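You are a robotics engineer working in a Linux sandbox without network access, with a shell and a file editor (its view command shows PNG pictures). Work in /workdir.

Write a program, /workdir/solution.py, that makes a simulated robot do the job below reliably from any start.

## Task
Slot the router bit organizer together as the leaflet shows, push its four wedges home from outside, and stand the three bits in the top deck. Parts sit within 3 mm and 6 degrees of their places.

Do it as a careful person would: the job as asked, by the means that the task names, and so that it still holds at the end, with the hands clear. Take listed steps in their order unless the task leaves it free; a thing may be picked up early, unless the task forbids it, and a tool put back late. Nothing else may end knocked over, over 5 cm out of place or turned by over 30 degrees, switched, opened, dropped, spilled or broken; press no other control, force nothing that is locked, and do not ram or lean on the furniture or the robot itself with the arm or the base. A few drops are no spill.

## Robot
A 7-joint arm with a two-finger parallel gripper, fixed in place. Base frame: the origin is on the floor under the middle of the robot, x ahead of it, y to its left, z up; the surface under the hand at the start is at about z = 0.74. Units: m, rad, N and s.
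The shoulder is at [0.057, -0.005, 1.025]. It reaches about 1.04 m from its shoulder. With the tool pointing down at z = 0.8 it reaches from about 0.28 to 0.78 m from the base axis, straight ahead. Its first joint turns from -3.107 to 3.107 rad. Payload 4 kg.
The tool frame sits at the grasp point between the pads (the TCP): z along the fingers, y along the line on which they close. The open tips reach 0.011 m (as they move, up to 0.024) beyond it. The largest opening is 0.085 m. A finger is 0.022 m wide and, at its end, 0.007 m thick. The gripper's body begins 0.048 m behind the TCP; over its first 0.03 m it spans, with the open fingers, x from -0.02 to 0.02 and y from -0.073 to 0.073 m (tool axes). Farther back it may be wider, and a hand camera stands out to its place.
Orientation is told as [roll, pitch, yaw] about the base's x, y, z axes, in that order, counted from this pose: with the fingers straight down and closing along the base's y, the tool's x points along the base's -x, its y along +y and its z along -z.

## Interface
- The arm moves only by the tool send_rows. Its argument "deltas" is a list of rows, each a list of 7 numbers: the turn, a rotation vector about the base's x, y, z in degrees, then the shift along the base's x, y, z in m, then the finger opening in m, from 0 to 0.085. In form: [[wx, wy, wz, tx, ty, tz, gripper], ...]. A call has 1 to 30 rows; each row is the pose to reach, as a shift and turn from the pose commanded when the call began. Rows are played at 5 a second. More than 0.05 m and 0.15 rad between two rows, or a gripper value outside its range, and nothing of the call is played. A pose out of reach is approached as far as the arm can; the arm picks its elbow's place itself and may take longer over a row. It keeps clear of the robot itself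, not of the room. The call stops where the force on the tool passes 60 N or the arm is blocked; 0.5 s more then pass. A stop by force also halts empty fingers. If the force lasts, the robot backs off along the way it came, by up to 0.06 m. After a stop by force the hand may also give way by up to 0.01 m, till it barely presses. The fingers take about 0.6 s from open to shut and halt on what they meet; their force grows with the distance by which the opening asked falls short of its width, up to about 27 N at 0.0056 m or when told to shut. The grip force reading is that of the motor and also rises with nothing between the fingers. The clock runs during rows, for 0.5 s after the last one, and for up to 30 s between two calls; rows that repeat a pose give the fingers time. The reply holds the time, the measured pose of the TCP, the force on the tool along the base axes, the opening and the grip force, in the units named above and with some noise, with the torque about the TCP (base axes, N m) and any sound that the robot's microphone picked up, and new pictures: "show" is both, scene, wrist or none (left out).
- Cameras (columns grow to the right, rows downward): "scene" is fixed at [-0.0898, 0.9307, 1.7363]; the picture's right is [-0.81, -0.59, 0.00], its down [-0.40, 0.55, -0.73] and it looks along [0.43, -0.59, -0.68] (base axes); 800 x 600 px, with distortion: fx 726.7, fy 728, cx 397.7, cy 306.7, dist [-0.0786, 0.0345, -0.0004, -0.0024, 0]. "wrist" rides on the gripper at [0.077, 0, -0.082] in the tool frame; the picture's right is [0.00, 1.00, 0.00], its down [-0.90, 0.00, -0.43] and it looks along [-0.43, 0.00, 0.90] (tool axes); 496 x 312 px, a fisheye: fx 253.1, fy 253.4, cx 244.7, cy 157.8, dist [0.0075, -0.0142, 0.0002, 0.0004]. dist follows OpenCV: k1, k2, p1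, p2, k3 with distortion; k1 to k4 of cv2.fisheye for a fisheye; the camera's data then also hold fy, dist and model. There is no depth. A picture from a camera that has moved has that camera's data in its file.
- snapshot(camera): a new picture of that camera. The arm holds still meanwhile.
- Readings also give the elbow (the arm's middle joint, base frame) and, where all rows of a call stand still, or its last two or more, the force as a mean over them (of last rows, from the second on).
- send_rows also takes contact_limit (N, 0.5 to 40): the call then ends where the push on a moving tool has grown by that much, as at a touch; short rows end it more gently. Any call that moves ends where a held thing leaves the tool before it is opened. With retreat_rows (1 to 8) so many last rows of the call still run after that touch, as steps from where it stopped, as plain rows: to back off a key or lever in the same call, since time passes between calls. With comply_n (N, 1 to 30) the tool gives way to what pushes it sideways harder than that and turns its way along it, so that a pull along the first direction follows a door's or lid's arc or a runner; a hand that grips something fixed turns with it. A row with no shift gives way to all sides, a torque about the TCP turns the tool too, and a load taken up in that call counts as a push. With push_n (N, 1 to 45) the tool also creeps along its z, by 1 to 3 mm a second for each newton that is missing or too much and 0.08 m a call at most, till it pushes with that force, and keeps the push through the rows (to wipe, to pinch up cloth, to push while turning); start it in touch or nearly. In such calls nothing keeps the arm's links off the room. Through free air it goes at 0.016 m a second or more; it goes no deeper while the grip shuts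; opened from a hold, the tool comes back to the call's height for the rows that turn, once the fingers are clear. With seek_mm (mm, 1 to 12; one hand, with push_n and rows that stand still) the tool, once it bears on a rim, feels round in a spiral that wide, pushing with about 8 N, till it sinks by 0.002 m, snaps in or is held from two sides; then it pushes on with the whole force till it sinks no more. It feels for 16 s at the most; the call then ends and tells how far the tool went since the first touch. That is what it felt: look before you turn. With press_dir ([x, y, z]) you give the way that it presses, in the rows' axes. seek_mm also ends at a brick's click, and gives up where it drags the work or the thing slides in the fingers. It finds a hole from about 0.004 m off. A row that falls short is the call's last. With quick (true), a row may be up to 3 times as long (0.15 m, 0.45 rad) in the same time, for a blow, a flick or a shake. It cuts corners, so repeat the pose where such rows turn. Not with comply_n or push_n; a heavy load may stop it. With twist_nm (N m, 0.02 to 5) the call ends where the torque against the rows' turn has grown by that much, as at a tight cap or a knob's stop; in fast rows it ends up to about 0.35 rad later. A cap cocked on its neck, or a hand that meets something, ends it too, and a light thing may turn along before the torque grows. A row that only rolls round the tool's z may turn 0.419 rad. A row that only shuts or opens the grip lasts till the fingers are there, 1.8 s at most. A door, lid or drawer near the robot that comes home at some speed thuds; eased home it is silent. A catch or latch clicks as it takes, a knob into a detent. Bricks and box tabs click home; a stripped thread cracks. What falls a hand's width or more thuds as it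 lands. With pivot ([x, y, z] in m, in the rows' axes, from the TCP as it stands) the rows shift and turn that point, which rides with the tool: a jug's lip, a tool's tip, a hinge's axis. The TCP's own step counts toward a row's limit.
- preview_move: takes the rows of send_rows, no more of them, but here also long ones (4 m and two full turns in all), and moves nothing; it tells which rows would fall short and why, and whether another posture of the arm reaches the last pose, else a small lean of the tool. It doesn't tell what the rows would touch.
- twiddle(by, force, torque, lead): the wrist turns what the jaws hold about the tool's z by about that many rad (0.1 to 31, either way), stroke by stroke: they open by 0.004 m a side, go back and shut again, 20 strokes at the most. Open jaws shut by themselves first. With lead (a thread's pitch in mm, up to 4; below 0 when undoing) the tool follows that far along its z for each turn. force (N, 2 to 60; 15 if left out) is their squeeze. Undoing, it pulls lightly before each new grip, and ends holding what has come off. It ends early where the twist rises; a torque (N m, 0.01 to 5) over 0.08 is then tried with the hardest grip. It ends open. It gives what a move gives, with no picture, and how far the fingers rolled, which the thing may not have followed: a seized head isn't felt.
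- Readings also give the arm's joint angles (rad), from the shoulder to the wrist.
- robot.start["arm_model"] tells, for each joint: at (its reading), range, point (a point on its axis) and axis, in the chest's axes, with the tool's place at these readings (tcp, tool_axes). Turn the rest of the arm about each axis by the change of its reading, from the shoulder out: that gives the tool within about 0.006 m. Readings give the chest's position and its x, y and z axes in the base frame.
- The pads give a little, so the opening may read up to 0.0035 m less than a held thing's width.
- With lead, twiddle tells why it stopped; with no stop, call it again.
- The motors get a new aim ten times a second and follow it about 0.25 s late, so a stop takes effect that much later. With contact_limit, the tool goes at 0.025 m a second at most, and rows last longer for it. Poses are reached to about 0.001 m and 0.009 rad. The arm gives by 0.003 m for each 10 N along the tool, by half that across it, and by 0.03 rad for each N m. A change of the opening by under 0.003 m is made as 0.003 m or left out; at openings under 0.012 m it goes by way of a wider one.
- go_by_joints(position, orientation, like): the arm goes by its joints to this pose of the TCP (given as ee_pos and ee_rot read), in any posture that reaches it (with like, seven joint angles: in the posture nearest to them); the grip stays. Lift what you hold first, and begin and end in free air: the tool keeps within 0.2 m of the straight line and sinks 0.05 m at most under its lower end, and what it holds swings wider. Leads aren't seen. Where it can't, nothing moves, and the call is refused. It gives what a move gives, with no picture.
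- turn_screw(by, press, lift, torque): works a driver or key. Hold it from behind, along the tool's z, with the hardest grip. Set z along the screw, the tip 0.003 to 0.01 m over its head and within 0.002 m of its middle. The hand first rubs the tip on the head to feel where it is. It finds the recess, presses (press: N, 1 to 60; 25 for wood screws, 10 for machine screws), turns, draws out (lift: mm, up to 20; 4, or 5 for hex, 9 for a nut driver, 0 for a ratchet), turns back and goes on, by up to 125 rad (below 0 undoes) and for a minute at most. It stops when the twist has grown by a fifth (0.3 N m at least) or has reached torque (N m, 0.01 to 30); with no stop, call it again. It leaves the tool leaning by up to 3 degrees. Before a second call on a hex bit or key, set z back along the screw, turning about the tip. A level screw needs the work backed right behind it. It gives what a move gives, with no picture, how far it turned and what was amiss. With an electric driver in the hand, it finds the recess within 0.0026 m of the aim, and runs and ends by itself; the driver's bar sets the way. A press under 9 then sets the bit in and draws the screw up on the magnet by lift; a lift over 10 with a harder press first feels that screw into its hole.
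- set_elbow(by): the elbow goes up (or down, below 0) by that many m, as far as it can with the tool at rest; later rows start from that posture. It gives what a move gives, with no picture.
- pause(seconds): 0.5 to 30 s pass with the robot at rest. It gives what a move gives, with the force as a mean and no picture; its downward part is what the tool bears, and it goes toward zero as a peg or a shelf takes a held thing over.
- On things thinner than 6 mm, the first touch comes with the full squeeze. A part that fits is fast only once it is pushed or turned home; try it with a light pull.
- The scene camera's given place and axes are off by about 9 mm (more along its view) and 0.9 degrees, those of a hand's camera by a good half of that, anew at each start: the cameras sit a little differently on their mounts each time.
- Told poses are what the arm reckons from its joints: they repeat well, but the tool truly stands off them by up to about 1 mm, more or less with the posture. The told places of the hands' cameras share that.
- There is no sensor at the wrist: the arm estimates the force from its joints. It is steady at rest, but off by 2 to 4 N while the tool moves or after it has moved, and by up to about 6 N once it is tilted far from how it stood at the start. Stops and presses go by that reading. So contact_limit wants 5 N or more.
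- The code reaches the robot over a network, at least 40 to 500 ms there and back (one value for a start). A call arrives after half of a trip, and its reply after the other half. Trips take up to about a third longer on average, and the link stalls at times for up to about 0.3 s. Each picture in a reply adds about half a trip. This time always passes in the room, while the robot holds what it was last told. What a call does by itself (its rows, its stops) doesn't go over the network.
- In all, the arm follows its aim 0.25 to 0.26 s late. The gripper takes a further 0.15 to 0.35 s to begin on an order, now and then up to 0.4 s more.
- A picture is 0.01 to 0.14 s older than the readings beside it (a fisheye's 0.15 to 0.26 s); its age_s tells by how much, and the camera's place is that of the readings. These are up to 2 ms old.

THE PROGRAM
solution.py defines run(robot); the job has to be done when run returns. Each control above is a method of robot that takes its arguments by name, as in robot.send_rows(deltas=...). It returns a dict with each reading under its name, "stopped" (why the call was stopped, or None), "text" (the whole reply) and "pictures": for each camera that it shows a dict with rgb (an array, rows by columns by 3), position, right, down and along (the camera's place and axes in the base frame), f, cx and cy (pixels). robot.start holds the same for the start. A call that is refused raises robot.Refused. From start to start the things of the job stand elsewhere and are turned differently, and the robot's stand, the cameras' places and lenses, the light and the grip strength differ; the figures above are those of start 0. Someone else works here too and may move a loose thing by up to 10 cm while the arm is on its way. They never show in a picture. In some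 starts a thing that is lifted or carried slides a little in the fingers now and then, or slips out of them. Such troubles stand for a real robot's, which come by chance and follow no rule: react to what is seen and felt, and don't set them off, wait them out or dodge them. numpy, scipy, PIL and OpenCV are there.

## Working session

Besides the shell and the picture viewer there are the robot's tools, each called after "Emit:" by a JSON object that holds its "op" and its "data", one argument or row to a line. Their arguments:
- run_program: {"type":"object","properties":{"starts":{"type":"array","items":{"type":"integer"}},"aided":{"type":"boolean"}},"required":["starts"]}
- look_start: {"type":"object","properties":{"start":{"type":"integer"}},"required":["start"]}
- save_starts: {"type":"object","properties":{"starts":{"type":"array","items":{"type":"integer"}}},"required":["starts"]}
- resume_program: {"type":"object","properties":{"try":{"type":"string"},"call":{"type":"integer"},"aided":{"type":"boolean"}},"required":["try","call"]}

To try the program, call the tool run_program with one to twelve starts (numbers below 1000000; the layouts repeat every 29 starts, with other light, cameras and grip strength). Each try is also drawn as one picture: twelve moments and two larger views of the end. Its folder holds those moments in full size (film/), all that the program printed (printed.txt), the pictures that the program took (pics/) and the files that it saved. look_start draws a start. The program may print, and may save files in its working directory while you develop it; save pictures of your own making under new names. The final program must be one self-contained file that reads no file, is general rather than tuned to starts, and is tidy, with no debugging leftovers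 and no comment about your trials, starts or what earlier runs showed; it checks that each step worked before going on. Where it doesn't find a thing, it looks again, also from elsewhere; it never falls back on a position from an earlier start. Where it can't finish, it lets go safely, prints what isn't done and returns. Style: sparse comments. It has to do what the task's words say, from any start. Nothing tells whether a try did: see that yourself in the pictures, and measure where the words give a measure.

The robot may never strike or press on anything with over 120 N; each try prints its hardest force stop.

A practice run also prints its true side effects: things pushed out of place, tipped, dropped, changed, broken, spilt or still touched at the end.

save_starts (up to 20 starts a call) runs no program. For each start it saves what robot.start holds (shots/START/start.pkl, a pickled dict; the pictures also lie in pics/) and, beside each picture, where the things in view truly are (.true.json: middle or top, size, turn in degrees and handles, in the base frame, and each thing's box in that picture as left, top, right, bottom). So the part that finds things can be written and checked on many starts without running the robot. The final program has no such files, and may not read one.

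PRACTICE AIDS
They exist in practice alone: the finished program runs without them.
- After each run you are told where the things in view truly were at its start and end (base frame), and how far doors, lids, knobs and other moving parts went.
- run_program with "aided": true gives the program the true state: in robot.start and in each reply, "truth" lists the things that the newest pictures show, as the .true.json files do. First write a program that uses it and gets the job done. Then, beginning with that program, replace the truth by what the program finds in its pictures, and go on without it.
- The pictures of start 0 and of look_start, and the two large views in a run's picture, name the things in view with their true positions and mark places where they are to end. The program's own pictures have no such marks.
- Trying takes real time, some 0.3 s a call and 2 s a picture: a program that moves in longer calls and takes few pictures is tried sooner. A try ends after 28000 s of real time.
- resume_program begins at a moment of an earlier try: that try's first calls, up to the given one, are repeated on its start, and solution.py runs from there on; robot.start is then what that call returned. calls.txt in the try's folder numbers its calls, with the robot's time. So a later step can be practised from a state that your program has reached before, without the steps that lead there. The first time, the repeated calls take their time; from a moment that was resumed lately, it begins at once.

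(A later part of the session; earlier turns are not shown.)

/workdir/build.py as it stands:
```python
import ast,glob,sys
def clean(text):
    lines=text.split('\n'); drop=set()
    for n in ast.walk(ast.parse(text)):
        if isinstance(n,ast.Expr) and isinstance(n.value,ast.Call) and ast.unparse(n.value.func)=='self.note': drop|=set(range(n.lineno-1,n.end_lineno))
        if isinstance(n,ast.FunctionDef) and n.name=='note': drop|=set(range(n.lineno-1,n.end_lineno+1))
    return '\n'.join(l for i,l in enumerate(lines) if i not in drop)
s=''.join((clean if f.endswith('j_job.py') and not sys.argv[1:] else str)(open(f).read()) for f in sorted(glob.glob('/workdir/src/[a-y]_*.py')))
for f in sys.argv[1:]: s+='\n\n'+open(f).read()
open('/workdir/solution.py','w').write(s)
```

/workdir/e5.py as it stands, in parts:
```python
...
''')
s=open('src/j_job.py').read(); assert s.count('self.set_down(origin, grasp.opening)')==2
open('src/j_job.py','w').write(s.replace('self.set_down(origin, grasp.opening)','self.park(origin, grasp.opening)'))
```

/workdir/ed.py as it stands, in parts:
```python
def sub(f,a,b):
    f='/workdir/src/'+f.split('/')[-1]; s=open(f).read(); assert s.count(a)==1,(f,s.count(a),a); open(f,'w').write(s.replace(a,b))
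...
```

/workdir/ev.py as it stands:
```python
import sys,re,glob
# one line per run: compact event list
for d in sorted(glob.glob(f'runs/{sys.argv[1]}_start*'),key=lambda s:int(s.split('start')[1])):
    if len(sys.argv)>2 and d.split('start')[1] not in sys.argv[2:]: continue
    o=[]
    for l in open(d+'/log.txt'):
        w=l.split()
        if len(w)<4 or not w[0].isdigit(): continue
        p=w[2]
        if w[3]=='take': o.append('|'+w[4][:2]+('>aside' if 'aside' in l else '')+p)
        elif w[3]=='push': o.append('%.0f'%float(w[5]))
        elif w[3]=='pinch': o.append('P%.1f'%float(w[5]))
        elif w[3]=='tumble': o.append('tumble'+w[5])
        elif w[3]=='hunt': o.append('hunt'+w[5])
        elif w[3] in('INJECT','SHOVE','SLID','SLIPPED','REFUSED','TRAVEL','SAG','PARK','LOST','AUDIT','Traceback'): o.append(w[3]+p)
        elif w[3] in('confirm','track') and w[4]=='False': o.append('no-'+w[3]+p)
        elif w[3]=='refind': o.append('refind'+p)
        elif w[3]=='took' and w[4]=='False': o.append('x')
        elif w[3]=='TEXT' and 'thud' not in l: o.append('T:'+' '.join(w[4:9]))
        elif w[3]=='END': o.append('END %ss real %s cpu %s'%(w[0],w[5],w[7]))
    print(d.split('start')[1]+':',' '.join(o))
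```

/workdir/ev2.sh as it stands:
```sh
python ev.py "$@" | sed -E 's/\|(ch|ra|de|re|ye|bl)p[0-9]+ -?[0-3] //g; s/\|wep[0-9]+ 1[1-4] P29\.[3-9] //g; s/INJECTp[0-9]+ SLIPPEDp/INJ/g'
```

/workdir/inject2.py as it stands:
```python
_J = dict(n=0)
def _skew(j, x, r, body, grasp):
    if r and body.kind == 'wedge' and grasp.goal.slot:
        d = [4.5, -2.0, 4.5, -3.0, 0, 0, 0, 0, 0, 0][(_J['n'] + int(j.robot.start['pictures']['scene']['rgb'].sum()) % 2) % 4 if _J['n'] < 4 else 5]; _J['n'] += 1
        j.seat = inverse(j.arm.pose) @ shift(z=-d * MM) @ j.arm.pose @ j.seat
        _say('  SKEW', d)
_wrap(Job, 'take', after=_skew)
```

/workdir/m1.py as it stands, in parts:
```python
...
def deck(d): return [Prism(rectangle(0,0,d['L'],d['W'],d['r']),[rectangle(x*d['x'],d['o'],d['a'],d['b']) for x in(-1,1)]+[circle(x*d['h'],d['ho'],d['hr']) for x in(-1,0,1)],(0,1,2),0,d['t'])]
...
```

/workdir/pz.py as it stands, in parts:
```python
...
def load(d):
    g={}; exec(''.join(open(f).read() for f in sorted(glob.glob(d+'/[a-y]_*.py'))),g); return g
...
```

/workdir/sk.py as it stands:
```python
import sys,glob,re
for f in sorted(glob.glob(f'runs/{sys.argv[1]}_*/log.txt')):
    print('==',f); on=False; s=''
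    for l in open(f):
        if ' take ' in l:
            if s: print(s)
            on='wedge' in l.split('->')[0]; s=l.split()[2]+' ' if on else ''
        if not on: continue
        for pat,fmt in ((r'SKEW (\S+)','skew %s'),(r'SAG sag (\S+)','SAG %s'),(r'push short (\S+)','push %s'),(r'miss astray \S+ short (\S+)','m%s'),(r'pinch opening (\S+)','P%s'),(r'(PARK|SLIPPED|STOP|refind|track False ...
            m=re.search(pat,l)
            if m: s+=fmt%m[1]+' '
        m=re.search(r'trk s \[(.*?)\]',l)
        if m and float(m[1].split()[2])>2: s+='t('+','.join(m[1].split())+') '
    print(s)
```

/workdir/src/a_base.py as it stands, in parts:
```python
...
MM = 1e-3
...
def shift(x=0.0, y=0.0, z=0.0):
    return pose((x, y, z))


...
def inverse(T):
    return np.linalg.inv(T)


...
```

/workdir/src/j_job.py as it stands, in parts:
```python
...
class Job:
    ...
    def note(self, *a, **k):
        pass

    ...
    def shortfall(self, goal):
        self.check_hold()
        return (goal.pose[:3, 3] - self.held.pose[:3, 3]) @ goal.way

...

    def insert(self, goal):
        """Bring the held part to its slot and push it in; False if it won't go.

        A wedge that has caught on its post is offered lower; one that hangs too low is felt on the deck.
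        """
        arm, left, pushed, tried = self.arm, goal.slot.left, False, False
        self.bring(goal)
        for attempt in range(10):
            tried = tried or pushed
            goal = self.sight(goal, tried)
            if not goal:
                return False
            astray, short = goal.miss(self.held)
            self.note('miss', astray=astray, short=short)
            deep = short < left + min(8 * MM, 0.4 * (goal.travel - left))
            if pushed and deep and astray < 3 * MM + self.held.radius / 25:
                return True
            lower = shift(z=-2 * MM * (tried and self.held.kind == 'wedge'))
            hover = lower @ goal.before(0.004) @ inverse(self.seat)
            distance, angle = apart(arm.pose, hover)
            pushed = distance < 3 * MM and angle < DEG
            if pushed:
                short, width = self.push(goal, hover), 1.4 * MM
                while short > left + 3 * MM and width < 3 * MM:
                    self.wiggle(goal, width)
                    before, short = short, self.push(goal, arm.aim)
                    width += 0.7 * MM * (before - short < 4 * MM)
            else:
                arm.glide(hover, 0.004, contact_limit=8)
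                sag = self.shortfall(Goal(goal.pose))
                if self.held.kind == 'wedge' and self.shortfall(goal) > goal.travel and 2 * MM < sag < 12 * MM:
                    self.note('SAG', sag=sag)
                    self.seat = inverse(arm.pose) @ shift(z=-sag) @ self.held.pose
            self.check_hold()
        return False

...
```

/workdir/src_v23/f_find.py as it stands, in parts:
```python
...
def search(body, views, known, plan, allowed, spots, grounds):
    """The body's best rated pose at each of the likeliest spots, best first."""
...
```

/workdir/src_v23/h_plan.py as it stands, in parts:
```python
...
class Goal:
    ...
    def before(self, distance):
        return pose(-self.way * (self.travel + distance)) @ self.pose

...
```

View /workdir/v/a.jpg

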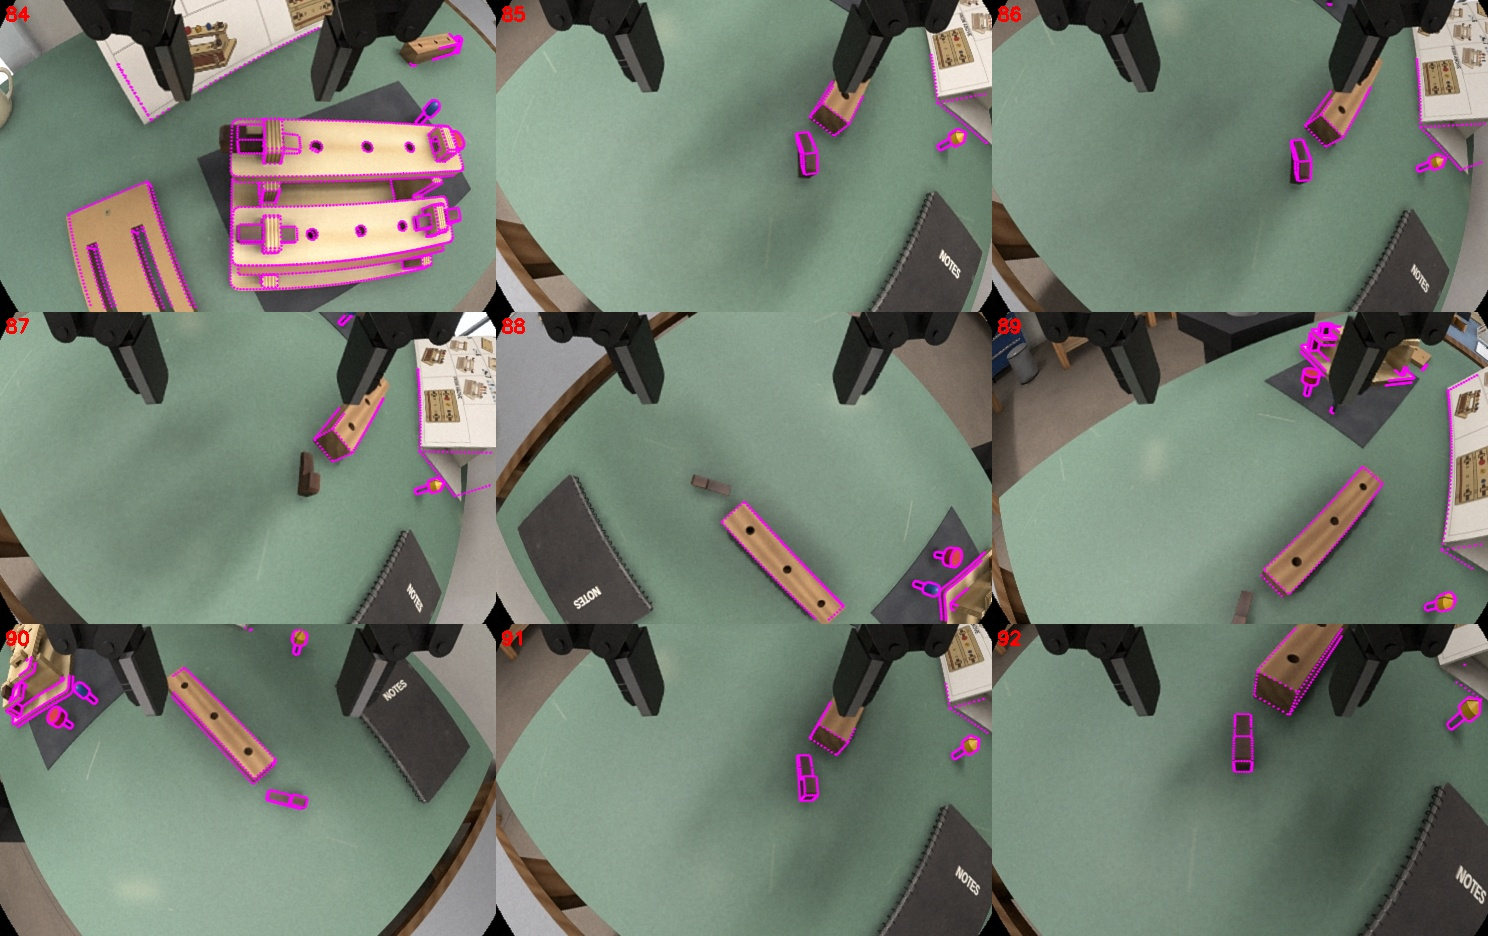

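```bash
cd /workdir && python - <<'E'
from ed import sub
f='src/j_job.py'
sub(f,'''    def insert(self, goal):
        """Bring the held part to its slot and push it in; False if it won't go.

        A wedge that has caught on its post is offered lower; one that hangs too low is felt on the deck.
        """
        arm, left, pushed, tried = self.arm, goal.slot.left, False, False
''','''    def reseat(self, rise):
        """Take the held part to be so much higher than it seemed."""
        self.seat = inverse(self.arm.pose) @ shift(z=rise) @ self.held.pose

    def insert(self, goal):
        """Bring the held part to its slot and push it in; False if it won't go.

        A wedge that is held too high catches on its post; one that hangs too low is felt on the deck.
        """
        arm, left, wedge = self.arm, goal.slot.left, self.held.kind == 'wedge'
        pushed = tried = False
''')
sub(f,'''            lower = shift(z=-2 * MM * (tried and self.held.kind == 'wedge'))
            hover = lower @ goal.before(0.004) @ inverse(self.seat)
''','''            if pushed and wedge:
                self.reseat(2 * MM)
            hover = goal.before(0.004) @ inverse(self.seat)
''')
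sub(f,'''                if self.held.kind == 'wedge' and self.shortfall(goal) > goal.travel and 2 * MM < sag < 12 * MM:
                    self.note('SAG', sag=sag)
                    self.seat = inverse(arm.pose) @ shift(z=-sag) @ self.held.pose
''','''                if wedge and self.shortfall(goal) > goal.travel and 2 * MM < sag < 12 * MM:
                    self.note('SAG', sag=sag)
                    self.reseat(-sag)
''')
E
sed -n '/def reseat/,/def inspect/p' src/j_job.py; grep -E " p(9[4-9]|10[01]) " runs/046_start188/log.txt | cut -c1-170;  grep -nE "STOP" runs/046_start18[69]/log.txt | cut -c1-200; sed -n '/^class Arm/,$p' src/g_arm.py
```

```text
    def reseat(self, rise):
        """Take the held part to be so much higher than it seemed."""
        self.seat = inverse(self.arm.pose) @ shift(z=rise) @ self.held.pose

    def insert(self, goal):
        """Bring the held part to its slot and push it in; False if it won't go.

        A wedge that is held too high catches on its post; one that hangs too low is felt on the deck.
        """
        arm, left, wedge = self.arm, goal.slot.left, self.held.kind == 'wedge'
        pushed = tried = False
        self.bring(goal)
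        for attempt in range(10):
            tried = tried or pushed
            goal = self.sight(goal, tried)
            if not goal:
                return False
            astray, short = goal.miss(self.held)
            self.note('miss', astray=astray, short=short)
            deep = short < left + min(8 * MM, 0.4 * (goal.travel - left))
            if pushed and deep and astray < 3 * MM + self.held.radius / 25:
                return True
            if pushed and wedge:
                self.reseat(2 * MM)
            hover = goal.before(0.004) @ inverse(self.seat)
            distance, angle = apart(arm.pose, hover)
            pushed = distance < 3 * MM and angle < DEG
            if pushed:
                short, width = self.push(goal, hover), 1.4 * MM
                while short > left + 3 * MM and width < 3 * MM:
                    self.wiggle(goal, width)
                    before, short = short, self.push(goal, arm.aim)
                    width += 0.7 * MM * (before - short < 4 * MM)
            else:
                arm.glide(hover, 0.004, contact_limit=8)
                sag = self.shortfall(Goal(goal.pose))
                if wedge and self.shortfall(goal) > goal.travel and 2 * MM < sag < 12 * MM:
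                    self.note('SAG', sag=sag)
                    self.reseat(-sag)
            self.check_hold()
        return False

    def inspect(self, body, goal, opening):
499 c267 p94    trk s [0.77 0.77 2.   0.  ] F 0
499 c267 p94   track True [ 0.82  0.47 -0.29  0.11 -0.25  0.07] [ 0.17  0.31 -0.01 -0.01 -0.04 -0.22]
514 c273 p94    pinch opening 29.6 F [-0.6 -1.1 -0.6]
517 c275 p94    adopt top wedge of the left cheek astray 1.21 short -0.4 F [ 1.4 -1.6 -2.4]
517 c275 p94 FILL 19 ['top wedge of the right cheek']
517 c275 p94  take wedge [748. 200. 750.] cost 4.3 lean 9 open 36/30 seat [13.  -2.7 34.7] -> aside
524 c277 p95    conf s [0.68 0.64 0.9  0.  ] F 0
524 c277 p95   confirm True [-2.17  2.26  0.05 -0.7   0.2  -0.57] z 739.6
526 c279 p96    conf s [0.71 0.87 0.89 0.  ] F 0
526 c279 p96   confirm True [ 0.2  -0.44  0.53 -0.89 -0.02 -0.82] z 740.1
532 c283 p97    conf s [0.58 0.74 0.91 0.  ] F 0
532 c283 p97   confirm True [-0.15 -0.03  0.24 -0.33  0.23  0.08] z 740.4
534 c285 p98    gripped d [ 0.21  0.27 -0.69  0.23 -0.2  -0.3 ] s 0.62 F 0
536 c286 p98  took True opening 17.9
538 c287 p98   STOP stopped in row 9: the held thing left the tool; the commanded pose is now the measured one F [-0.7 -0.4 -0.4]
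538 c287 p98   TEXT heard: thud
538 c287 p98    SLIPPED F [-0.7 -0.4 -0.4]
553 c295 p101    trk s [0.45 0.77 2.   0.  ] F 0
553 c295 p101   track True [ 4.52  4.01 -0.61 -0.19  0.13 -0.36]
553 c295 p101   refind wedge True [716. 101. 750.] [-0.    0.01  1.  ]
553 c295 p101 FILL 20 ['top wedge of the right cheek']
553 c295 p101  take wedge [716. 101. 750.] cost 0.0 lean 1 open 30/24 seat [17.5  0.  27. ] -> top wedge of the right cheek
runs/046_start186/log.txt:24:111 c46 p15   STOP stopped in row 10: the force on the tool changed by as much as was asked; the commanded po F [-0.1 -0.9  2.1]
runs/046_start186/log.txt:54:142 c68 p24   STOP stopped in row 6: the force on the tool changed by as much as was asked; the commanded pos F [-0.5 -0.6  1. ]
runs/046_start186/log.txt:56:150 c70 p24   STOP stopped in row 6: the force on the tool changed by as much as was asked; the commanded pos F [-1.7 -1.9  3.5]
runs/046_start186/log.txt:58:159 c72 p24   STOP stopped in row 8: the force on the tool changed by as much as was asked; the commanded pos F [-1.8 -0.3  1.7]
runs/046_start186/log.txt:177:318 c166 p60   STOP stopped in row 7: the force on the tool changed by as much as was asked; the commanded pos F [-0.9  0.   1.6]
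runs/046_start186/log.txt:231:429 c227 p76   STOP stopped in row 7: the force on the tool changed by as much as was asked; the commanded pos F [-2.4 -0.1  1.8]
runs/046_start186/log.txt:269:505 c269 p87   STOP stopped in row 2: the held thing left the tool; the commanded pose is now the measured one F [ 0.9 -0.1  0.9]
runs/046_start186/log.txt:319:571 c309 p102   STOP stopped in row 15: the force on the tool changed by as much as was asked; the commanded po F [-0.5 -1.   2.7]
runs/046_start186/log.txt:350:612 c334 p111   STOP stopped in row 15: the force on the tool changed by as much as was asked; the commanded po F [-0.8 -0.2  2.8]
runs/046_start189/log.txt:21:99 c37 p15   STOP stopped in row 7: the force on the tool changed by as much as was asked; the commanded pos F [ 0.2 -0.8  0.1]
runs/046_start189/log.txt:23:108 c39 p15   STOP stopped in row 8: the force on the tool changed by as much as was asked; the commanded pos F [0.4 0.8 1.5]
runs/046_start189/log.txt:45:136 c57 p22   STOP stopped in row 16: the held thing left the tool; the commanded pose is now the measured on F [0.7 0.7 1.9]
runs/046_start189/log.txt:253:546 c261 p89   STOP stopped in row 9: the force on the tool changed by as much as was asked; the commanded pos F [ 0.1 -0.7  0.3]
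runs/046_start189/log.txt:418:919 c436 p141   STOP stopped in row 20: the held thing left the tool; the commanded pose is now the measured on F [-0.3 -0.8  0.1]
runs/046_start189/log.txt:434:963 c459 p148   STOP stopped in row 13: the held thing left the tool; the commanded pose is now the measured on F [0.4 1.  0.3]
class Arm:
    """`aim` is the pose last commanded, which rows count from; `pose` is the measured one."""

    def __init__(self, robot):
        self.robot = robot
        self.grip = OPEN
        self.note(robot.start)
        self.aim = self.pose

    def note(self, reply):
        roll, pitch, yaw = reply['ee_rot']
        self.pose = pose(reply['ee_pos'], rotation(EZ * yaw) @ rotation(EY * pitch) @ rotation(EX * roll) @ DOWN)
        self.joints = np.array(reply['joint angles'])
        self.opening = reply['opening']
        self.stopped = reply['stopped']

    def follow(self, poses, grips=None, **options):
        """Play poses as rows; False if the arm was stopped or fell short."""
        grips = np.full(len(poses), self.grip) if grips is None else grips
        for first in range(0, len(poses), 30):
            rows = [[*(rotvec(T[:3, :3] @ self.aim[:3, :3].T) / DEG), *(T[:3, 3] - self.aim[:3, 3]), grip]
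                    for T, grip in zip(poses[first:first + 30], grips[first:])]
            try:
                self.note(self.robot.send_rows(deltas=np.round(rows, 6).tolist(), **options))
            except self.robot.Refused:
                return False
            self.aim, self.grip = poses[first + len(rows) - 1], rows[-1][6]
            distance, angle = apart(self.aim, self.pose)
            if self.stopped or distance > 6 * MM or angle > 2.5 * DEG:
                self.aim = self.pose
                return False
            if not options:
                self.aim = self.aim @ twist(0.3 * untwist(inverse(self.aim) @ self.pose))
        return True

    def glide(self, T, step=0.02, **options):
        return self.follow(between(self.aim, T, step, min(0.12, step * 6)) + [T], **options)

    def nudge(self, move, step=0.02, **options):
        return self.glide(pose(move) @ self.aim, step, **options)

    def jump(self, T):
        """Go by the joints into the elbow-up posture."""
        try:
            self.note(self.robot.go_by_joints(position=T[:3, 3].tolist(), orientation=[float(a) for a in euler(T)],
                                              like=posture(T)[0].tolist()))
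        except self.robot.Refused:
            return False
        self.aim = self.pose
        return not self.stopped

    def fingers(self, opening):
        self.follow([self.aim] * 2, [float(np.clip(opening, 0, OPEN))] * 2)
```

```bash
cd /workdir && cat > fm.py <<'E'
import pickle,sys,glob,numpy as np,re
for f in sorted(glob.glob(f'runs/{sys.argv[1]}*/dev.pkl')):
    D=pickle.load(open(f,'rb')); last=None; out=[]; L=open(f.replace('dev.pkl','log.txt')).read().split('\n')
    for i,l in enumerate(D['looks']):
        t=[t for t in l['truth'] or [] if t['name']=='organizer floor']
        if not t: continue
        p=np.r_[np.array(t[0]['centre'][:2])*1e3,t[0]['yaw']]
        if last is not None and (np.linalg.norm((p-last[1])[:2])>float(sys.argv[2]) or abs(p-last[1])[2]>1.5):
            ev=[re.search(r'(pinch|push short \S+|SLIPPED|SHOVE)',x)[1] for x in L if re.search(r' p(%s) '%'|'.join(str(k+1) for k in range(last[0],i)),x) and re.search(r'(pinch|push short|SLIPPED|SHOVE)',x)]
            out.append(f"p{last[0]+1}-{i+1} {(p-last[1]).round()} {D['looks'][last[0]]['held'][0] if D['looks'][last[0]]['held'] else ''} {ev}")
        last=i,p
    if out: print(f.split('/')[1],*out,sep='\n   ')
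E
python fm.py 046 2.5; python fm.py 043 2.5;  python fm.py 027 2.5; python fm.py 024 2.5
```

```text
046_start187
   p62-63 [4. 1. 1.] wedge ['push short 18.78', 'push short 12.0']
   p70-71 [-8. -1. -2.] wedge ['push short 13.58']
   p91-92 [-6. -1.  1.] wedge ['push short 12.51']
046_start188
   p82-83 [-7.  1. -2.] wedge ['push short 13.65']
046_start189
   p78-79 [-7.  2. -2.] wedge ['push short 13.62']
   p89-90 [ 4. -1.  0.] wedge ['push short 18.43', 'push short 11.65']
   p97-98 [ 4. -1. -1.] wedge ['push short 13.89']
046_start190
   p68-69 [ 4.  8. -1.] wedge ['push short 13.16']
046_start191
   p65-66 [ 6. -5.  1.] wedge ['push short 14.26']
024_start88
   p135-136 [2. 1. 2.] deck []
   p137-138 [4. 1. 2.] deck ['push short 24.8', 'push short 24.61', 'push short 23.29', 'push short 22.9']
   p143-144 [3. 1. 2.] deck ['push short 24.62', 'push short 22.12', 'push short 21.53', 'push short 21.62']
   p191-192 [ 2. -4.  1.] deck []
   p193-194 [-3. -1. -3.] deck ['push short 28.08', 'push short 26.38', 'push short 23.08', 'push short 21.88']
```

```bash
cd /workdir && python build.py hook.py inject2.py && python -c "import ast;ast.parse(open('solution.py').read())"; grep -E " p(10[2-8]) " runs/046_start188/log.txt | grep -E "track|miss" | cut -c1-150
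```

```text
586 c311 p106   track True [-2.87 -1.67  0.28  0.08  0.02 -0.31] [-0.21  0.1   0.02 -0.02  0.01 -0.12]
586 c311 p106    miss astray 19.88 short 40.25 F 0
588 c313 p107   track True [-0.83 -0.43  0.2   0.26 -0.21  0.71] [-0.2   0.1   0.06 -0.01  0.   -0.09]
588 c313 p107    miss astray 1.02 short 31.3 F 0
591 c315 p108   track True [-0.14  0.1  -0.04  0.05 -0.09 -0.05] [-0.    0.12  0.1  -0.03  0.07 -0.27]
591 c315 p108    miss astray 0.41 short 14.67 F 0
```

Emit:
{"op": "run_program", "data": {
  "starts": [190,191,192,193,194,195],
  "aided": true
}}

```text
start 190: the program ran to its end; ended at 942 s after 411 calls; force stops 0; side effects: none; picture: runs/047_start190/film.png
truly, at the start (base frame, m): organizer floor middle [0.421, -0.009, 0.748], turned -113.0 degrees; stepped cheek middle [0.441, 0.195, 0.798], turned -90.0 degrees; stepped cheek middle [0.441, 0.255, 0.798], turned -90.0 degrees; notched rail middle [0.44, 0.339, 0.758], turned -13.0 degrees; drilled deck middle [0.303, -0.353, 0.746], turned 97.0 degrees; locking wedge middle [0.568, -0.052, 0.75], turned 94.0 degrees; locking wedge middle [0.529, -0.228, 0.75], turned 21.0 degrees; drilled deck middle [0.422, -0.388, 0.746], turned -90.0 degrees; locking wedge middle [0.506, -0.341, 0.75], turned 76.0 degrees; locking wedge middle [0.579, -0.474, 0.75], turned -58.0 degrees; red router bit middle [0.417, -0.183, 0.764], turned -178.0 degrees; yellow router bit middle [0.74, -0.335, 0.765], turned 157.0 degrees; blue router bit middle [0.471, -0.183, 0.768], turned 144.0 degrees
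truly, at the end (base frame, m): organizer floor middle [0.424, -0.001, 0.748], turned -115.0 degrees; stepped cheek middle [0.389, -0.068, 0.798], turned -115.0 degrees; stepped cheek middle [0.453, 0.068, 0.798], turned -115.0 degrees; notched rail middle [0.377, 0.021, 0.772], turned -115.0 degrees; drilled deck middle [0.452, -0.014, 0.83], turned 65.0 degrees; locking wedge middle [0.367, -0.06, 0.812], turned -115.0 degrees; locking wedge middle [0.433, 0.081, 0.812], turned 65.0 degrees; drilled deck middle [0.399, 0.011, 0.796], turned -115.0 degrees; locking wedge middle [0.485, 0.056, 0.846], turned 64.0 degrees; locking wedge middle [0.42, -0.084, 0.846], turned -115.0 degrees; red router bit middle [0.47, 0.023, 0.83], turned -143.0 degrees; yellow router bit middle [0.453, -0.014, 0.833], turned 147.0 degrees; blue router bit middle [0.434, -0.053, 0.834], turned 163.0 degrees; leaflet middle [0.759, -0.023, 0.873], turned -76.0 degrees
The organizer is built and the bits stand in it.

start 191: the program ran to its end; ended at 701 s after 404 calls; force stops 0; side effects: none; picture: runs/047_start191/film.png
truly, at the start (base frame, m): organizer floor middle [0.343, 0.507, 0.748], turned -47.0 degrees; stepped cheek middle [0.21, 0.627, 0.798], turned -45.0 degrees; stepped cheek middle [0.167, 0.669, 0.798], turned -45.0 degrees; notched rail middle [0.002, 0.722, 0.758], turned -72.0 degrees; drilled deck middle [0.535, 0.105, 0.746], turned -50.0 degrees; locking wedge middle [0.431, 0.576, 0.75], turned -37.0 degrees; locking wedge middle [0.42, 0.36, 0.752], turned 104.0 degrees; drilled deck middle [0.551, 0.208, 0.746], turned -43.0 degrees; locking wedge middle [0.566, 0.292, 0.75], turned 6.0 degrees; locking wedge middle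 [0.767, 0.421, 0.75], turned 134.0 degrees; red router bit middle [0.761, 0.176, 0.762], turned 27.0 degrees; yellow router bit middle [0.808, 0.364, 0.765], turned 38.0 degrees; blue router bit middle [0.677, 0.277, 0.766], turned 65.0 degrees
truly, at the end (base frame, m): organizer floor middle [0.351, 0.499, 0.748], turned -45.0 degrees; stepped cheek middle [0.295, 0.549, 0.798], turned -45.0 degrees; stepped cheek middle [0.403, 0.444, 0.798], turned -45.0 degrees; notched rail middle [0.315, 0.462, 0.772], turned -44.0 degrees; drilled deck middle [0.332, 0.479, 0.796], turned -44.0 degrees; locking wedge middle [0.43, 0.467, 0.846], turned -44.0 degrees; locking wedge middle [0.276, 0.534, 0.812], turned 135.0 degrees; drilled deck middle [0.374, 0.521, 0.83], turned -44.0 degrees; locking wedge middle [0.388, 0.425, 0.812], turned -45.0 degrees; locking wedge middle [0.319, 0.575, 0.846], turned 135.0 degrees; red router bit middle [0.344, 0.551, 0.83], turned 102.0 degrees; yellow router bit middle [0.374, 0.521, 0.833], turned 99.0 degrees; blue router bit middle [0.404, 0.492, 0.834], turned 95.0 degrees
The organizer is built and the bits stand in it.

start 192: the program ran to its end; ended at 867 s after 374 calls; force stops 0; side effects: none; picture: runs/047_start192/film.png
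truly, at the start (base frame, m): organizer floor middle [0.404, 0.045, 0.748], turned -89.0 degrees; stepped cheek middle [0.441, 0.195, 0.798], turned -90.0 degrees; stepped cheek middle [0.441, 0.255, 0.798], turned -90.0 degrees; notched rail middle [0.477, 0.307, 0.758], turned -175.0 degrees; drilled deck middle [0.361, -0.388, 0.746], turned 20.0 degrees; locking wedge middle [0.542, -0.172, 0.752], turned 130.0 degrees; locking wedge middle [0.476, -0.288, 0.75], turned -128.0 degrees; drilled deck middle [0.518, -0.483, 0.746], turned 90.0 degrees; locking wedge middle [0.345, -0.284, 0.75], turned 172.0 degrees; locking wedge middle [0.484, -0.137, 0.752], turned 6.0 degrees; red router bit middle [0.63, -0.436, 0.762], turned 26.0 degrees; yellow router bit middle [0.366, -0.15, 0.767], turned 16.0 degrees; blue router bit middle [0.688, -0.369, 0.766], turned -162.0 degrees; leaflet middle [0.731, -0.054, 0.873], turned -90.0 degrees
truly, at the end (base frame, m): organizer floor middle [0.404, 0.042, 0.748], turned -87.0 degrees; stepped cheek middle [0.397, 0.116, 0.798], turned -87.0 degrees; stepped cheek middle [0.405, -0.034, 0.799], turned -87.0 degrees; notched rail middle [0.352, 0.039, 0.772], turned -87.0 degrees; drilled deck middle [0.376, 0.04, 0.796], turned 93.0 degrees; locking wedge middle [0.373, 0.118, 0.812], turned 93.0 degrees; locking wedge middle [0.38, -0.038, 0.812], turned -87.0 degrees; drilled deck middle [0.435, 0.043, 0.83], turned 93.0 degrees; locking wedge middle [0.439, -0.035, 0.846], turned -87.0 degrees; locking wedge middle [0.431, 0.12, 0.846], turned 92.0 degrees; red router bit middle [0.434, 0.084, 0.83], turned 45.0 degrees; yellow router bit middle [0.436, 0.043, 0.833], turned 49.0 degrees; blue router bit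 middle [0.438, 0.0, 0.834], turned -84.0 degrees; leaflet middle [0.731, -0.054, 0.873], turned -90.0 degrees
The organizer is built and the bits stand in it.

start 193: the program ran to its end; ended at 685 s after 355 calls; force stops 0; side effects: none; picture: runs/047_start193/film.png
truly, at the start (base frame, m): organizer floor middle [0.286, 0.402, 0.748], turned -129.0 degrees; stepped cheek middle [0.174, 0.591, 0.798], turned -45.0 degrees; stepped cheek middle [0.132, 0.634, 0.798], turned -45.0 degrees; notched rail middle [0.084, 0.752, 0.758], turned -114.0 degrees; drilled deck middle [0.431, 0.137, 0.746], turned -52.0 degrees; locking wedge middle [0.501, 0.316, 0.751], turned 133.0 degrees; locking wedge middle [0.537, 0.153, 0.75], turned -91.0 degrees; drilled deck middle [0.689, 0.159, 0.746], turned 31.0 degrees; locking wedge middle [0.552, 0.239, 0.75], turned -43.0 degrees; locking wedge middle [0.493, 0.378, 0.752], turned -32.0 degrees; red router bit middle [0.415, 0.538, 0.762], turned 119.0 degrees; yellow router bit middle [0.489, 0.24, 0.765], turned -18.0 degrees; blue router bit middle [0.585, 0.052, 0.766], turned -145.0 degrees
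truly, at the end (base frame, m): organizer floor middle [0.282, 0.396, 0.748], turned -131.0 degrees; stepped cheek middle [0.235, 0.337, 0.798], turned 49.0 degrees; stepped cheek middle [0.334, 0.45, 0.798], turned 49.0 degrees; notched rail middle [0.321, 0.362, 0.772], turned 49.0 degrees; drilled deck middle [0.258, 0.417, 0.83], turned 49.0 degrees; locking wedge middle [0.309, 0.475, 0.846], turned 49.0 degrees; locking wedge middle [0.252, 0.319, 0.812], turned -131.0 degrees; drilled deck middle [0.303, 0.378, 0.796], turned 49.0 degrees; locking wedge middle [0.207, 0.358, 0.846], turned -131.0 degrees; locking wedge middle [0.355, 0.436, 0.812], turned 49.0 degrees; red router bit middle [0.231, 0.386, 0.83], turned 123.0 degrees; yellow router bit middle [0.259, 0.417, 0.833], turned 16.0 degrees; blue router bit middle [0.286, 0.449, 0.834], turned -81.0 degrees; leaflet middle [0.618, 0.609, 0.873], turned -38.0 degrees
The organizer is built and the bits stand in it.

start 194: the program ran to its end; ended at 810 s after 368 calls; force stops 0; side effects: none; picture: runs/047_start194/film.png
truly, at the start (base frame, m): organizer floor middle [0.33, 0.5, 0.748], turned 136.0 degrees; stepped cheek middle [0.174, 0.591, 0.798], turned -45.0 degrees; stepped cheek middle [0.132, 0.634, 0.798], turned -45.0 degrees; notched rail middle [0.072, 0.797, 0.758], turned -92.0 degrees; drilled deck middle [0.433, 0.122, 0.746], turned -43.0 degrees; locking wedge middle [0.67, 0.372, 0.75], turned 94.0 degrees; locking wedge middle [0.237, 0.299, 0.75], turned -28.0 degrees; drilled deck middle [0.51, 0.27, 0.747], turned 166.0 degrees; locking wedge middle [0.721, 0.318, 0.75], turned -87.0 degrees; locking wedge middle [0.61, 0.076, 0.75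], turned 18.0 degrees; red router bit middle [0.706, 0.468, 0.762], turned -162.0 degrees; yellow router bit middle [0.657, 0.207, 0.765], turned 114.0 degrees; blue router bit middle [0.558, 0.125, 0.766], turned 49.0 degrees
truly, at the end (base frame, m): organizer floor middle [0.331, 0.499, 0.748], turned 135.0 degrees; stepped cheek middle [0.276, 0.55, 0.798], turned -45.0 degrees; stepped cheek middle [0.381, 0.444, 0.798], turned -45.0 degrees; notched rail middle [0.294, 0.462, 0.772], turned -45.0 degrees; drilled deck middle [0.353, 0.521, 0.83], turned -45.0 degrees; locking wedge middle [0.299, 0.576, 0.846], turned 135.0 degrees; locking wedge middle [0.366, 0.424, 0.812], turned -45.0 degrees; drilled deck middle [0.311, 0.48, 0.796], turned 135.0 degrees; locking wedge middle [0.407, 0.467, 0.846], turned -45.0 degrees; locking wedge middle [0.256, 0.535, 0.812], turned 135.0 degrees; red router bit middle [0.324, 0.552, 0.83], turned -132.0 degrees; yellow router bit middle [0.353, 0.522, 0.833], turned 159.0 degrees; blue router bit middle [0.382, 0.492, 0.834], turned 94.0 degrees; leaflet middle [0.534, 0.666, 0.873], turned -39.0 degrees
The organizer is built and the bits stand in it.

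start 195: the program ran to its end; ended at 804 s after 388 calls; force stops 0; side effects: none; picture: runs/047_start195/film.png
truly, at the start (base frame, m): organizer floor middle [0.229, 0.466, 0.748], turned -126.0 degrees; stepped cheek middle [0.174, 0.591, 0.798], turned -45.0 degrees; stepped cheek middle [0.132, 0.634, 0.798], turned -45.0 degrees; notched rail middle [0.073, 0.66, 0.758], turned 46.0 degrees; drilled deck middle [0.427, 0.169, 0.746], turned 135.0 degrees; locking wedge middle [0.695, 0.166, 0.75], turned 28.0 degrees; locking wedge middle [0.336, 0.374, 0.752], turned 173.0 degrees; drilled deck middle [0.433, 0.26, 0.748], turned -43.0 degrees; locking wedge middle [0.483, 0.348, 0.752], turned 127.0 degrees; locking wedge middle [0.344, 0.15, 0.75], turned 117.0 degrees; red router bit middle [0.777, 0.264, 0.762], turned 130.0 degrees; yellow router bit middle [0.415, 0.469, 0.767], turned -120.0 degrees; blue router bit middle [0.467, 0.4, 0.768], turned 141.0 degrees; leaflet middle [0.571, 0.637, 0.873], turned -49.0 degrees
truly, at the end (base frame, m): organizer floor middle [0.239, 0.476, 0.748], turned -127.0 degrees; stepped cheek middle [0.197, 0.414, 0.798], turned 53.0 degrees; stepped cheek middle [0.288, 0.533, 0.798], turned 52.0 degrees; notched rail middle [0.281, 0.444, 0.772], turned 53.0 degrees; drilled deck middle [0.215, 0.494, 0.83], turned -127.0 degrees; locking wedge middle [0.309, 0.521, 0.812], turned 53.0 degrees; locking wedge middle [0.215, 0.396, 0.812], turned -127.0 degrees; drilled deck middle [0.262, 0.458, 0.796], turned 53.0 degrees; locking wedge middle [0.168, 0.432, 0.846], turned -127.0 degrees; locking wedge middle [0.262, 0.556, 0.846], turned 52.0 degrees; red router bit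 middle [0.19, 0.461, 0.83], turned -178.0 degrees; yellow router bit middle [0.215, 0.495, 0.833], turned -98.0 degrees; blue router bit middle [0.241, 0.527, 0.834], turned 164.0 degrees
The organizer is built and the bits stand in it.
```

```bash
cd /workdir && python sk.py 047; sh ev2.sh 047; python fm.py 047 2.5; cp -r src src_v24
```

```text
== runs/047_start190/log.txt
p54 skew -2.0 m37.7 m30.07 push 12.06 m11.87 P29.6 
p62 skew 4.5 m38.1 m29.33 push 12.92 t(0.22,0.57,52.,-4.) m25.41 m27.21 push 11.74 t(0.35,0.58,52.,-4.) m14.64 P29.6 
p72 skew -3.0 m37.37 SAG 2.1 m31.22 push 11.97 m14.15 P29.6 
p80 aside 
p82 aside 
p87 aside 
p88 aside 
p89 aside 
p91 aside 
p92 aside 
p93 
p94 skew 4.5 m38.3 m30.1 push 12.27 t(0.33,0.49,52.,-4.) m16.87 P29.6 

== runs/047_start191/log.txt
p57 skew 4.5 m37.85 m29.94 push 13.58 t(0.19,0.52,52.,4.) m25.01 t(0.36,0.56,52.,0.) m27.58 push 13.33 t(0.2,0.62,27.,4.) m24.57 m27.21 push 12.2 t(0.34,0.51,52.,2.) m14.89 P29.6 
p69 skew -2.0 m38.6 m30.54 push 12.23 m12.23 P30.1 
p77 aside 
p82 skew 4.5 m38.65 m29.45 push 13.83 t(0.34,0.56,52.,-4.) m25.42 m24.85 m31.13 push 12.35 t(0.25,0.52,52.,-2.) m16.01 P29.6 
p93 aside 
p98 skew -3.0 m38.63 m31.17 push 13.3 t(0.48,0.48,52.,0.) m13.79 P29.6 

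== runs/047_start192/log.txt
p60 skew 4.5 m38.22 m29.27 push 13.34 t(0.28,0.54,52.,4.) m24.27 t(0.38,0.55,52.,0.) m27.37 push 11.32 t(0.38,0.53,52.,4.) m13.82 P29.5 
p70 skew -2.0 m37.63 STOP SAG 4.58 m31.73 push 11.65 t(0.58,0.58,52.,0.) m11.53 P29.5 
p78 skew 4.5 m38.22 m30.17 push 14.21 t(0.34,0.67,27.,-4.) m24.65 t(0.43,0.57,52.,0.) m25.22 m30.75 push 12.8 t(0.26,0.57,52.,-4.) m16.8 P29.5 
p89 skew -3.0 m37.01 STOP SAG 3.82 m30.74 push 12.48 t(0.59,0.65,27.,4.) m18.79 P29.5 

== runs/047_start193/log.txt
p54 skew -2.0 m38.29 STOP SAG 2.55 m30.45 push 11.91 m11.6 P29.5 
p62 skew 4.5 m37.45 m30.25 push 13.65 t(0.26,0.7,27.,-4.) m25.69 m26.58 m30.24 push 12.25 m12.42 P29.5 
p73 skew -3.0 m38.37 SAG 2.01 m30.32 push 11.9 m11.92 P29.5 
p81 skew 4.5 m37.76 m30.36 push 11.93 t(0.38,0.51,52.,-2.) m16.21 P29.5 

== runs/047_start194/log.txt
p54 skew 4.5 m37.88 m29.93 push 12.26 m13.17 P29.5 
p62 skew -2.0 m38.68 m29.54 push 16.4 t(0.39,0.43,52.,-2.) m23.56 SAG 2.36 t(0.3,0.5,52.,0.) m24.83 t(0.58,0.58,52.,0.) m29.04 push 12.29 t(0.59,0.59,52.,0.) m12.13 P29.5 
p73 skew 4.5 m38.1 m30.22 push 13.58 t(0.32,0.55,52.,4.) m25.42 m24.96 m30.25 push 12.17 t(0.39,0.5,52.,2.) m15.23 P29.5 
p84 aside 
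p89 skew -3.0 m38.76 SAG 2.41 m30.04 push 11.82 m12.31 P29.5 

== runs/047_start195/log.txt
p58 skew 4.5 m38.21 m29.6 push 11.85 t(0.27,0.56,52.,4.) m22.26 m27.24 push 11.77 t(0.35,0.56,52.,4.) m13.75 P29.6 
p68 skew -2.0 m36.75 m30.34 push 15.55 t(0.23,0.6,27.,-4.) m23.71 SAG 3.51 m25.34 m29.01 push 12.57 m13.13 P29.6 
p79 skew 4.5 m37.96 m30.23 push 13.46 t(0.28,0.48,52.,4.) m26.15 t(0.34,0.58,52.,2.) m26.91 m28.32 push 11.71 t(0.25,0.54,52.,4.) m17.03 P29.6 
p90 skew -3.0 m37.12 SAG 2.5 m30.89 push 12.27 t(0.41,0.61,27.,-4.) m18.07 P29.6 

190: |rap27 29 -1 |wep62 13 12 P29.6 |wep72 SAGp77 12 P29.6 |we>asidep80 x |we>asidep82 |we>asidep87 x |we>asidep88 x |we>asidep89 x |we>asidep91 x |we>asidep92 x |wep93 x AUDITp129 END 942s real 1295 cpu 131
191: |rap27 no-confirmp30 no-confirmp30 x |dep48 SLIDp53 -0 |wep57 14 13 12 P29.6 |wep69 12 P30.1 |we>asidep77 |wep82 14 12 P29.6 |we>asidep93 AUDITp133 END 701s real 1051 cpu 108
192: |chp18 SLIDp23 10 -1 SLIDp25 |rap27 SLIDp33 -1 SLIDp34 |dep45 x |dep47 no-confirmp48 hunt0.19 refindp51 x |dep51 SLIDp56 27 -0 |wep60 13 11 P29.5 |wep70 SAGp75 12 P29.5 |wep78 14 13 P29.5 |wep89 SAGp94 12 P29.5 |blp115 28 1 AUDITp124 END 867s real 1196 cpu 98
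193: SLIDp25 SLIDp34 |wep54 SAGp59 12 P29.5 |wep62 14 12 P29.5 |wep73 SAGp78 12 P29.5 AUDITp116 END 685s real 1000 cpu 88
194: |wep62 16 SAGp69 12 P29.5 |wep73 14 12 P29.5 |we>asidep84 |wep89 SAGp94 12 P29.5 AUDITp124 END 810s real 1111 cpu 101
195: |chp9 12 12 12 12 12 12 12 12 12 11 0 |chp21 12 12 12 12 1 |wep58 12 12 P29.6 |wep68 16 SAGp75 13 P29.6 |wep79 13 12 P29.6 |wep90 SAGp95 12 P29.6 AUDITp125 END 804s real 1200 cpu 98
047_start190
   p68-69 [ 4.  8. -1.] wedge ['push short 12.92']
047_start191
   p63-64 [ 6. -6.  1.] wedge ['push short 13.58']
   p65-66 [ 6. -6.  1.] wedge ['push short 13.33']
   p88-89 [-4.  4.  1.] wedge ['push short 13.83']
047_start192
   p66-67 [ 1. -7.  1.] wedge ['push short 13.34']
   p84-85 [0. 4. 1.] wedge ['push short 14.21']
047_start193
   p68-69 [-5. -5. -2.] wedge ['push short 13.65']
047_start194
   p68-69 [-2.  3.  0.] wedge ['push short 16.4']
   p79-80 [ 4. -3. -1.] wedge ['push short 13.58']
047_start195
   p64-65 [4. 6. 1.] wedge ['push short 11.85']
   p74-75 [-2. -2. -1.] wedge ['push short 15.55']
   p85-86 [ 4.  5. -1.] wedge ['push short 13.46']
```

```bash
cd /workdir && grep -E " p(9|1[0-9]|2[0-9]|3[01]) " runs/047_start195/log.txt | grep -vE "STOP|conf s|trk s" | cut -c1-190 | head -80; python rv.py 047_start195 "[12,14,15,16,17,18]" 3 1.3
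```

```text
41 c21 p9 survey [-1.94  0.22 -5.47 -0.19  0.55  0.1 ] ['floor', 'cheek', 'cheek', 'deck', 'deck', 'rail', 'red bit', 'yellow bit', 'blue bit', 'wedge', 'wedge', 'wedge', 'wedge', 'rack', 'b
41 c21 p9 FILL 0 ['left cheek', 'right cheek']
41 c21 p9  take cheek [176. 592. 798.] cost 0.1 lean 0 open 30/24 seat [ 0.   8.  70.5] -> left cheek
74 c23 p10   confirm True [-1.34 -0.24 -0.09  0.22  0.52  0.42] z 742.7
76 c25 p11   confirm True [ 0.5   0.07  0.23 -0.01 -0.37 -0.5 ] z 743.0
83 c29 p12   confirm True [-0.04  0.14  0.69  0.13 -0.03  0.11] z 743.6
85 c31 p13    gripped d [-0.11 -0.02 -0.    0.04 -0.12  0.09] s 0.75 F 0
87 c32 p13  took True opening 12.0
98 c35 p13   jump [ 1.28  0.31 -0.02  1.57  0.01  1.26  1.21]
100 c37 p14    inhand d [-0.77  0.    0.44  0.   -0.29  0.  ] s [0.64 0.64] F 0
100 c37 p14   track True [-0.02 -0.4   0.63  0.09 -0.07  0.07]
100 c37 p14    miss astray 0.78 short 42.53 F 0
103 c39 p15    inhand d [-0.47  0.   -0.    0.   -0.26  0.  ] s [0.73 0.73] F 0
103 c39 p15   track True [-0.08  0.12 -0.17 -0.11  0.17  0.01]
103 c39 p15    miss astray 0.55 short 14.67 F 0
106 c40 p15    push short 12.18 off [ 0.04 -0.2  12.18] rot [ 0.13 -0.13  0.02] F [ 0.3 -0.1  5.2]
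114 c42 p15    push short 12.32 off [-0.92  0.17 12.32] rot [-0.16  0.21 -0.04] F [ 1.2 -0.4  5.2]
122 c44 p15    push short 12.22 off [-0.38 -0.05 12.22] rot [-0.16  0.21 -0.04] F [1.  1.2 4.7]
131 c46 p15    push short 12.22 off [ 0.17 -0.14 12.22] rot [-0.16  0.21 -0.09] F [1.7 0.3 3.9]
131 c47 p16    inhand d [-0.51  0.    0.02  0.   -0.16  0.  ] s [0.64 0.64] F 0
131 c47 p16   track True [ 0.27  0.2   0.05  0.01 -0.1  -0.03]
131 c47 p16    miss astray 0.58 short 12.31 F 0
133 c48 p16    push short 12.26 off [-1.09 -0.01 12.26] rot [ 0.12 -0.09 -0.01] F [1.1 1.2 3.6]
142 c50 p16    push short 12.06 off [-1.23 -0.01 12.06] rot [ 0.12  0.02 -0.01] F [-1.3 -0.3  5.7]
150 c52 p16    push short 12.06 off [-0.3   0.49 12.06] rot [ 0.12 -0.32  0.05] F [ 0.2 -0.8  3.8]
158 c54 p16    push short 11.87 off [-0.48 -0.24 11.87] rot [ 0.06 -0.09 -0.06] F [ 0.8 -1.9  4.4]
158 c55 p17    inhand d [-0.64  0.    0.09  0.   -0.36  0.  ] s [0.59 0.6 ] F 0
158 c55 p17   track True [-0.11  0.03  0.1  -0.    0.   -0.06]
158 c55 p17    miss astray 0.72 short 11.76 F 0
160 c57 p18    inhand d [-0.61  0.   -0.17  0.   -0.49  0.  ] s [0.65 0.66] F 0
160 c57 p18   track True [-0.07 -0.15 -0.1   0.02  0.04 -0.06]
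160 c57 p18    miss astray 0.51 short 13.71 F 0
163 c58 p18    push short 12.01 off [ 0.3   0.42 12.01] rot [ 0.04 -0.13  0.06] F [1.1 0.2 3.1]
171 c60 p18    push short 10.61 off [-0.65  0.63 10.61] rot [ 0.04 -0.08  0.17] F [-0.1  1.   0.9]
180 c62 p18    push short 0.3 off [0.63 0.38 0.3 ] rot [ 0.1  -0.13  0.17] F [ 1.2 -1.   8.7]
180 c63 p19    inhand d [-0.51  0.   -0.16  0.   -0.27  0.  ] s [0.44 0.44] F 0
180 c63 p19   track True [ 2.07 -1.96  1.73 -0.13 -0.65 -0.03]
180 c63 p19    miss astray 2.96 short -0.57 F 0
188 c68 p21   track True [-0.4   0.07 -1.76  0.24  0.55  0.05]
188 c68 p21   confirm True [ 0.04  0.75 -0.01  0.03  0.13 -0.36] z 742.5
188 c68 p21 FILL 1 ['left cheek', 'right cheek']
188 c68 p21    adopt left cheek astray 0.97 short -0.02 F 0
188 c68 p21 FILL 2 ['right cheek']
188 c68 p21  take cheek [134. 635. 798.] cost 0.1 lean 0 open 30/24 seat [ 0.   8.  70.5] -> right cheek
192 c70 p22   confirm True [-1.72 -0.81 -0.12  0.19  0.81  0.47] z 742.7
194 c72 p23   confirm True [ 0.59  0.27  0.18  0.09 -0.63 -0.71] z 742.8
201 c76 p24   confirm True [ 0.15  0.11  0.66  0.03 -0.02  0.14] z 743.5
203 c78 p25    gripped d [ 0.08  0.28  0.11  0.1  -0.07 -0.04] s 0.8 F 0
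205 c79 p25  took True opening 12.0
210 c81 p26    inhand d [-0.76  0.   -0.01  0.   -0.28  0.  ] s [0.76 0.76] F 0
210 c81 p26   track True [-0.07  0.98 -0.31 -0.12  0.14 -0.21]
210 c81 p26    miss astray 1.07 short 43.55 F 0
213 c83 p27    inhand d [-0.75  0.    0.16  0.   -0.29  0.  ] s [0.71 0.71] F 0
213 c83 p27   track True [ 0.02 -0.06  0.12 -0.06 -0.02 -0.06]
213 c83 p27    miss astray 0.48 short 14.1 F 0
216 c84 p27    push short 12.11 off [ 0.79  0.51 12.11] rot [ 0.25 -0.08  0.04] F [ 0.3 -0.4  2.9]
225 c86 p27    push short 12.15 off [-0.51 -0.6  12.15] rot [-0.04  0.43  0.1 ] F [ 0.4 -1.   3.8]
233 c88 p27    push short 12.15 off [-0.83 -0.84 12.15] rot [-0.04  0.43  0.04] F [0.4 0.1 2.4]
241 c90 p27    push short 12.03 off [ 0.23 -0.65 12.03] rot [0.13 0.09 0.1 ] F [-0.2 -1.5  3.1]
241 c91 p28    inhand d [-0.48  0.   -0.09  0.   -0.18  0.  ] s [0.69 0.69] F 0
241 c91 p28   track True [ 0.08  0.15 -0.14  0.07 -0.02 -0.03]
241 c91 p28    miss astray 1.0 short 12.14 F 0
245 c92 p28    push short 1.32 off [0.13 1.04 1.32] rot [0.29 0.11 0.06] F [-0.8 -1.9  9.1]
245 c93 p29    inhand d [-0.7   0.   -0.05  0.   -0.44  0.  ] s [0.66 0.66] F 0
245 c93 p29   track True [ 0.17 -0.23  0.03  0.01 -0.04 -0.25]
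245 c93 p29    miss astray 1.76 short 1.22 F 0
253 c98 p31   track True [ 0.25 -0.33 -0.24 -0.13  0.07 -0.08]
253 c98 p31   confirm True [ 0.37  0.58  0.07  0.4   0.04 -0.06] z 742.3
253 c98 p31 FILL 3 ['right cheek']
253 c98 p31    adopt right cheek astray 0.91 short 0.04 F 0
253 c98 p31 FILL 4 ['rail']
253 c98 p31  take rail [ 75. 662. 756.] cost 0.0 lean 1 open 30/24 seat [28.   0.  34.5] -> rail
```

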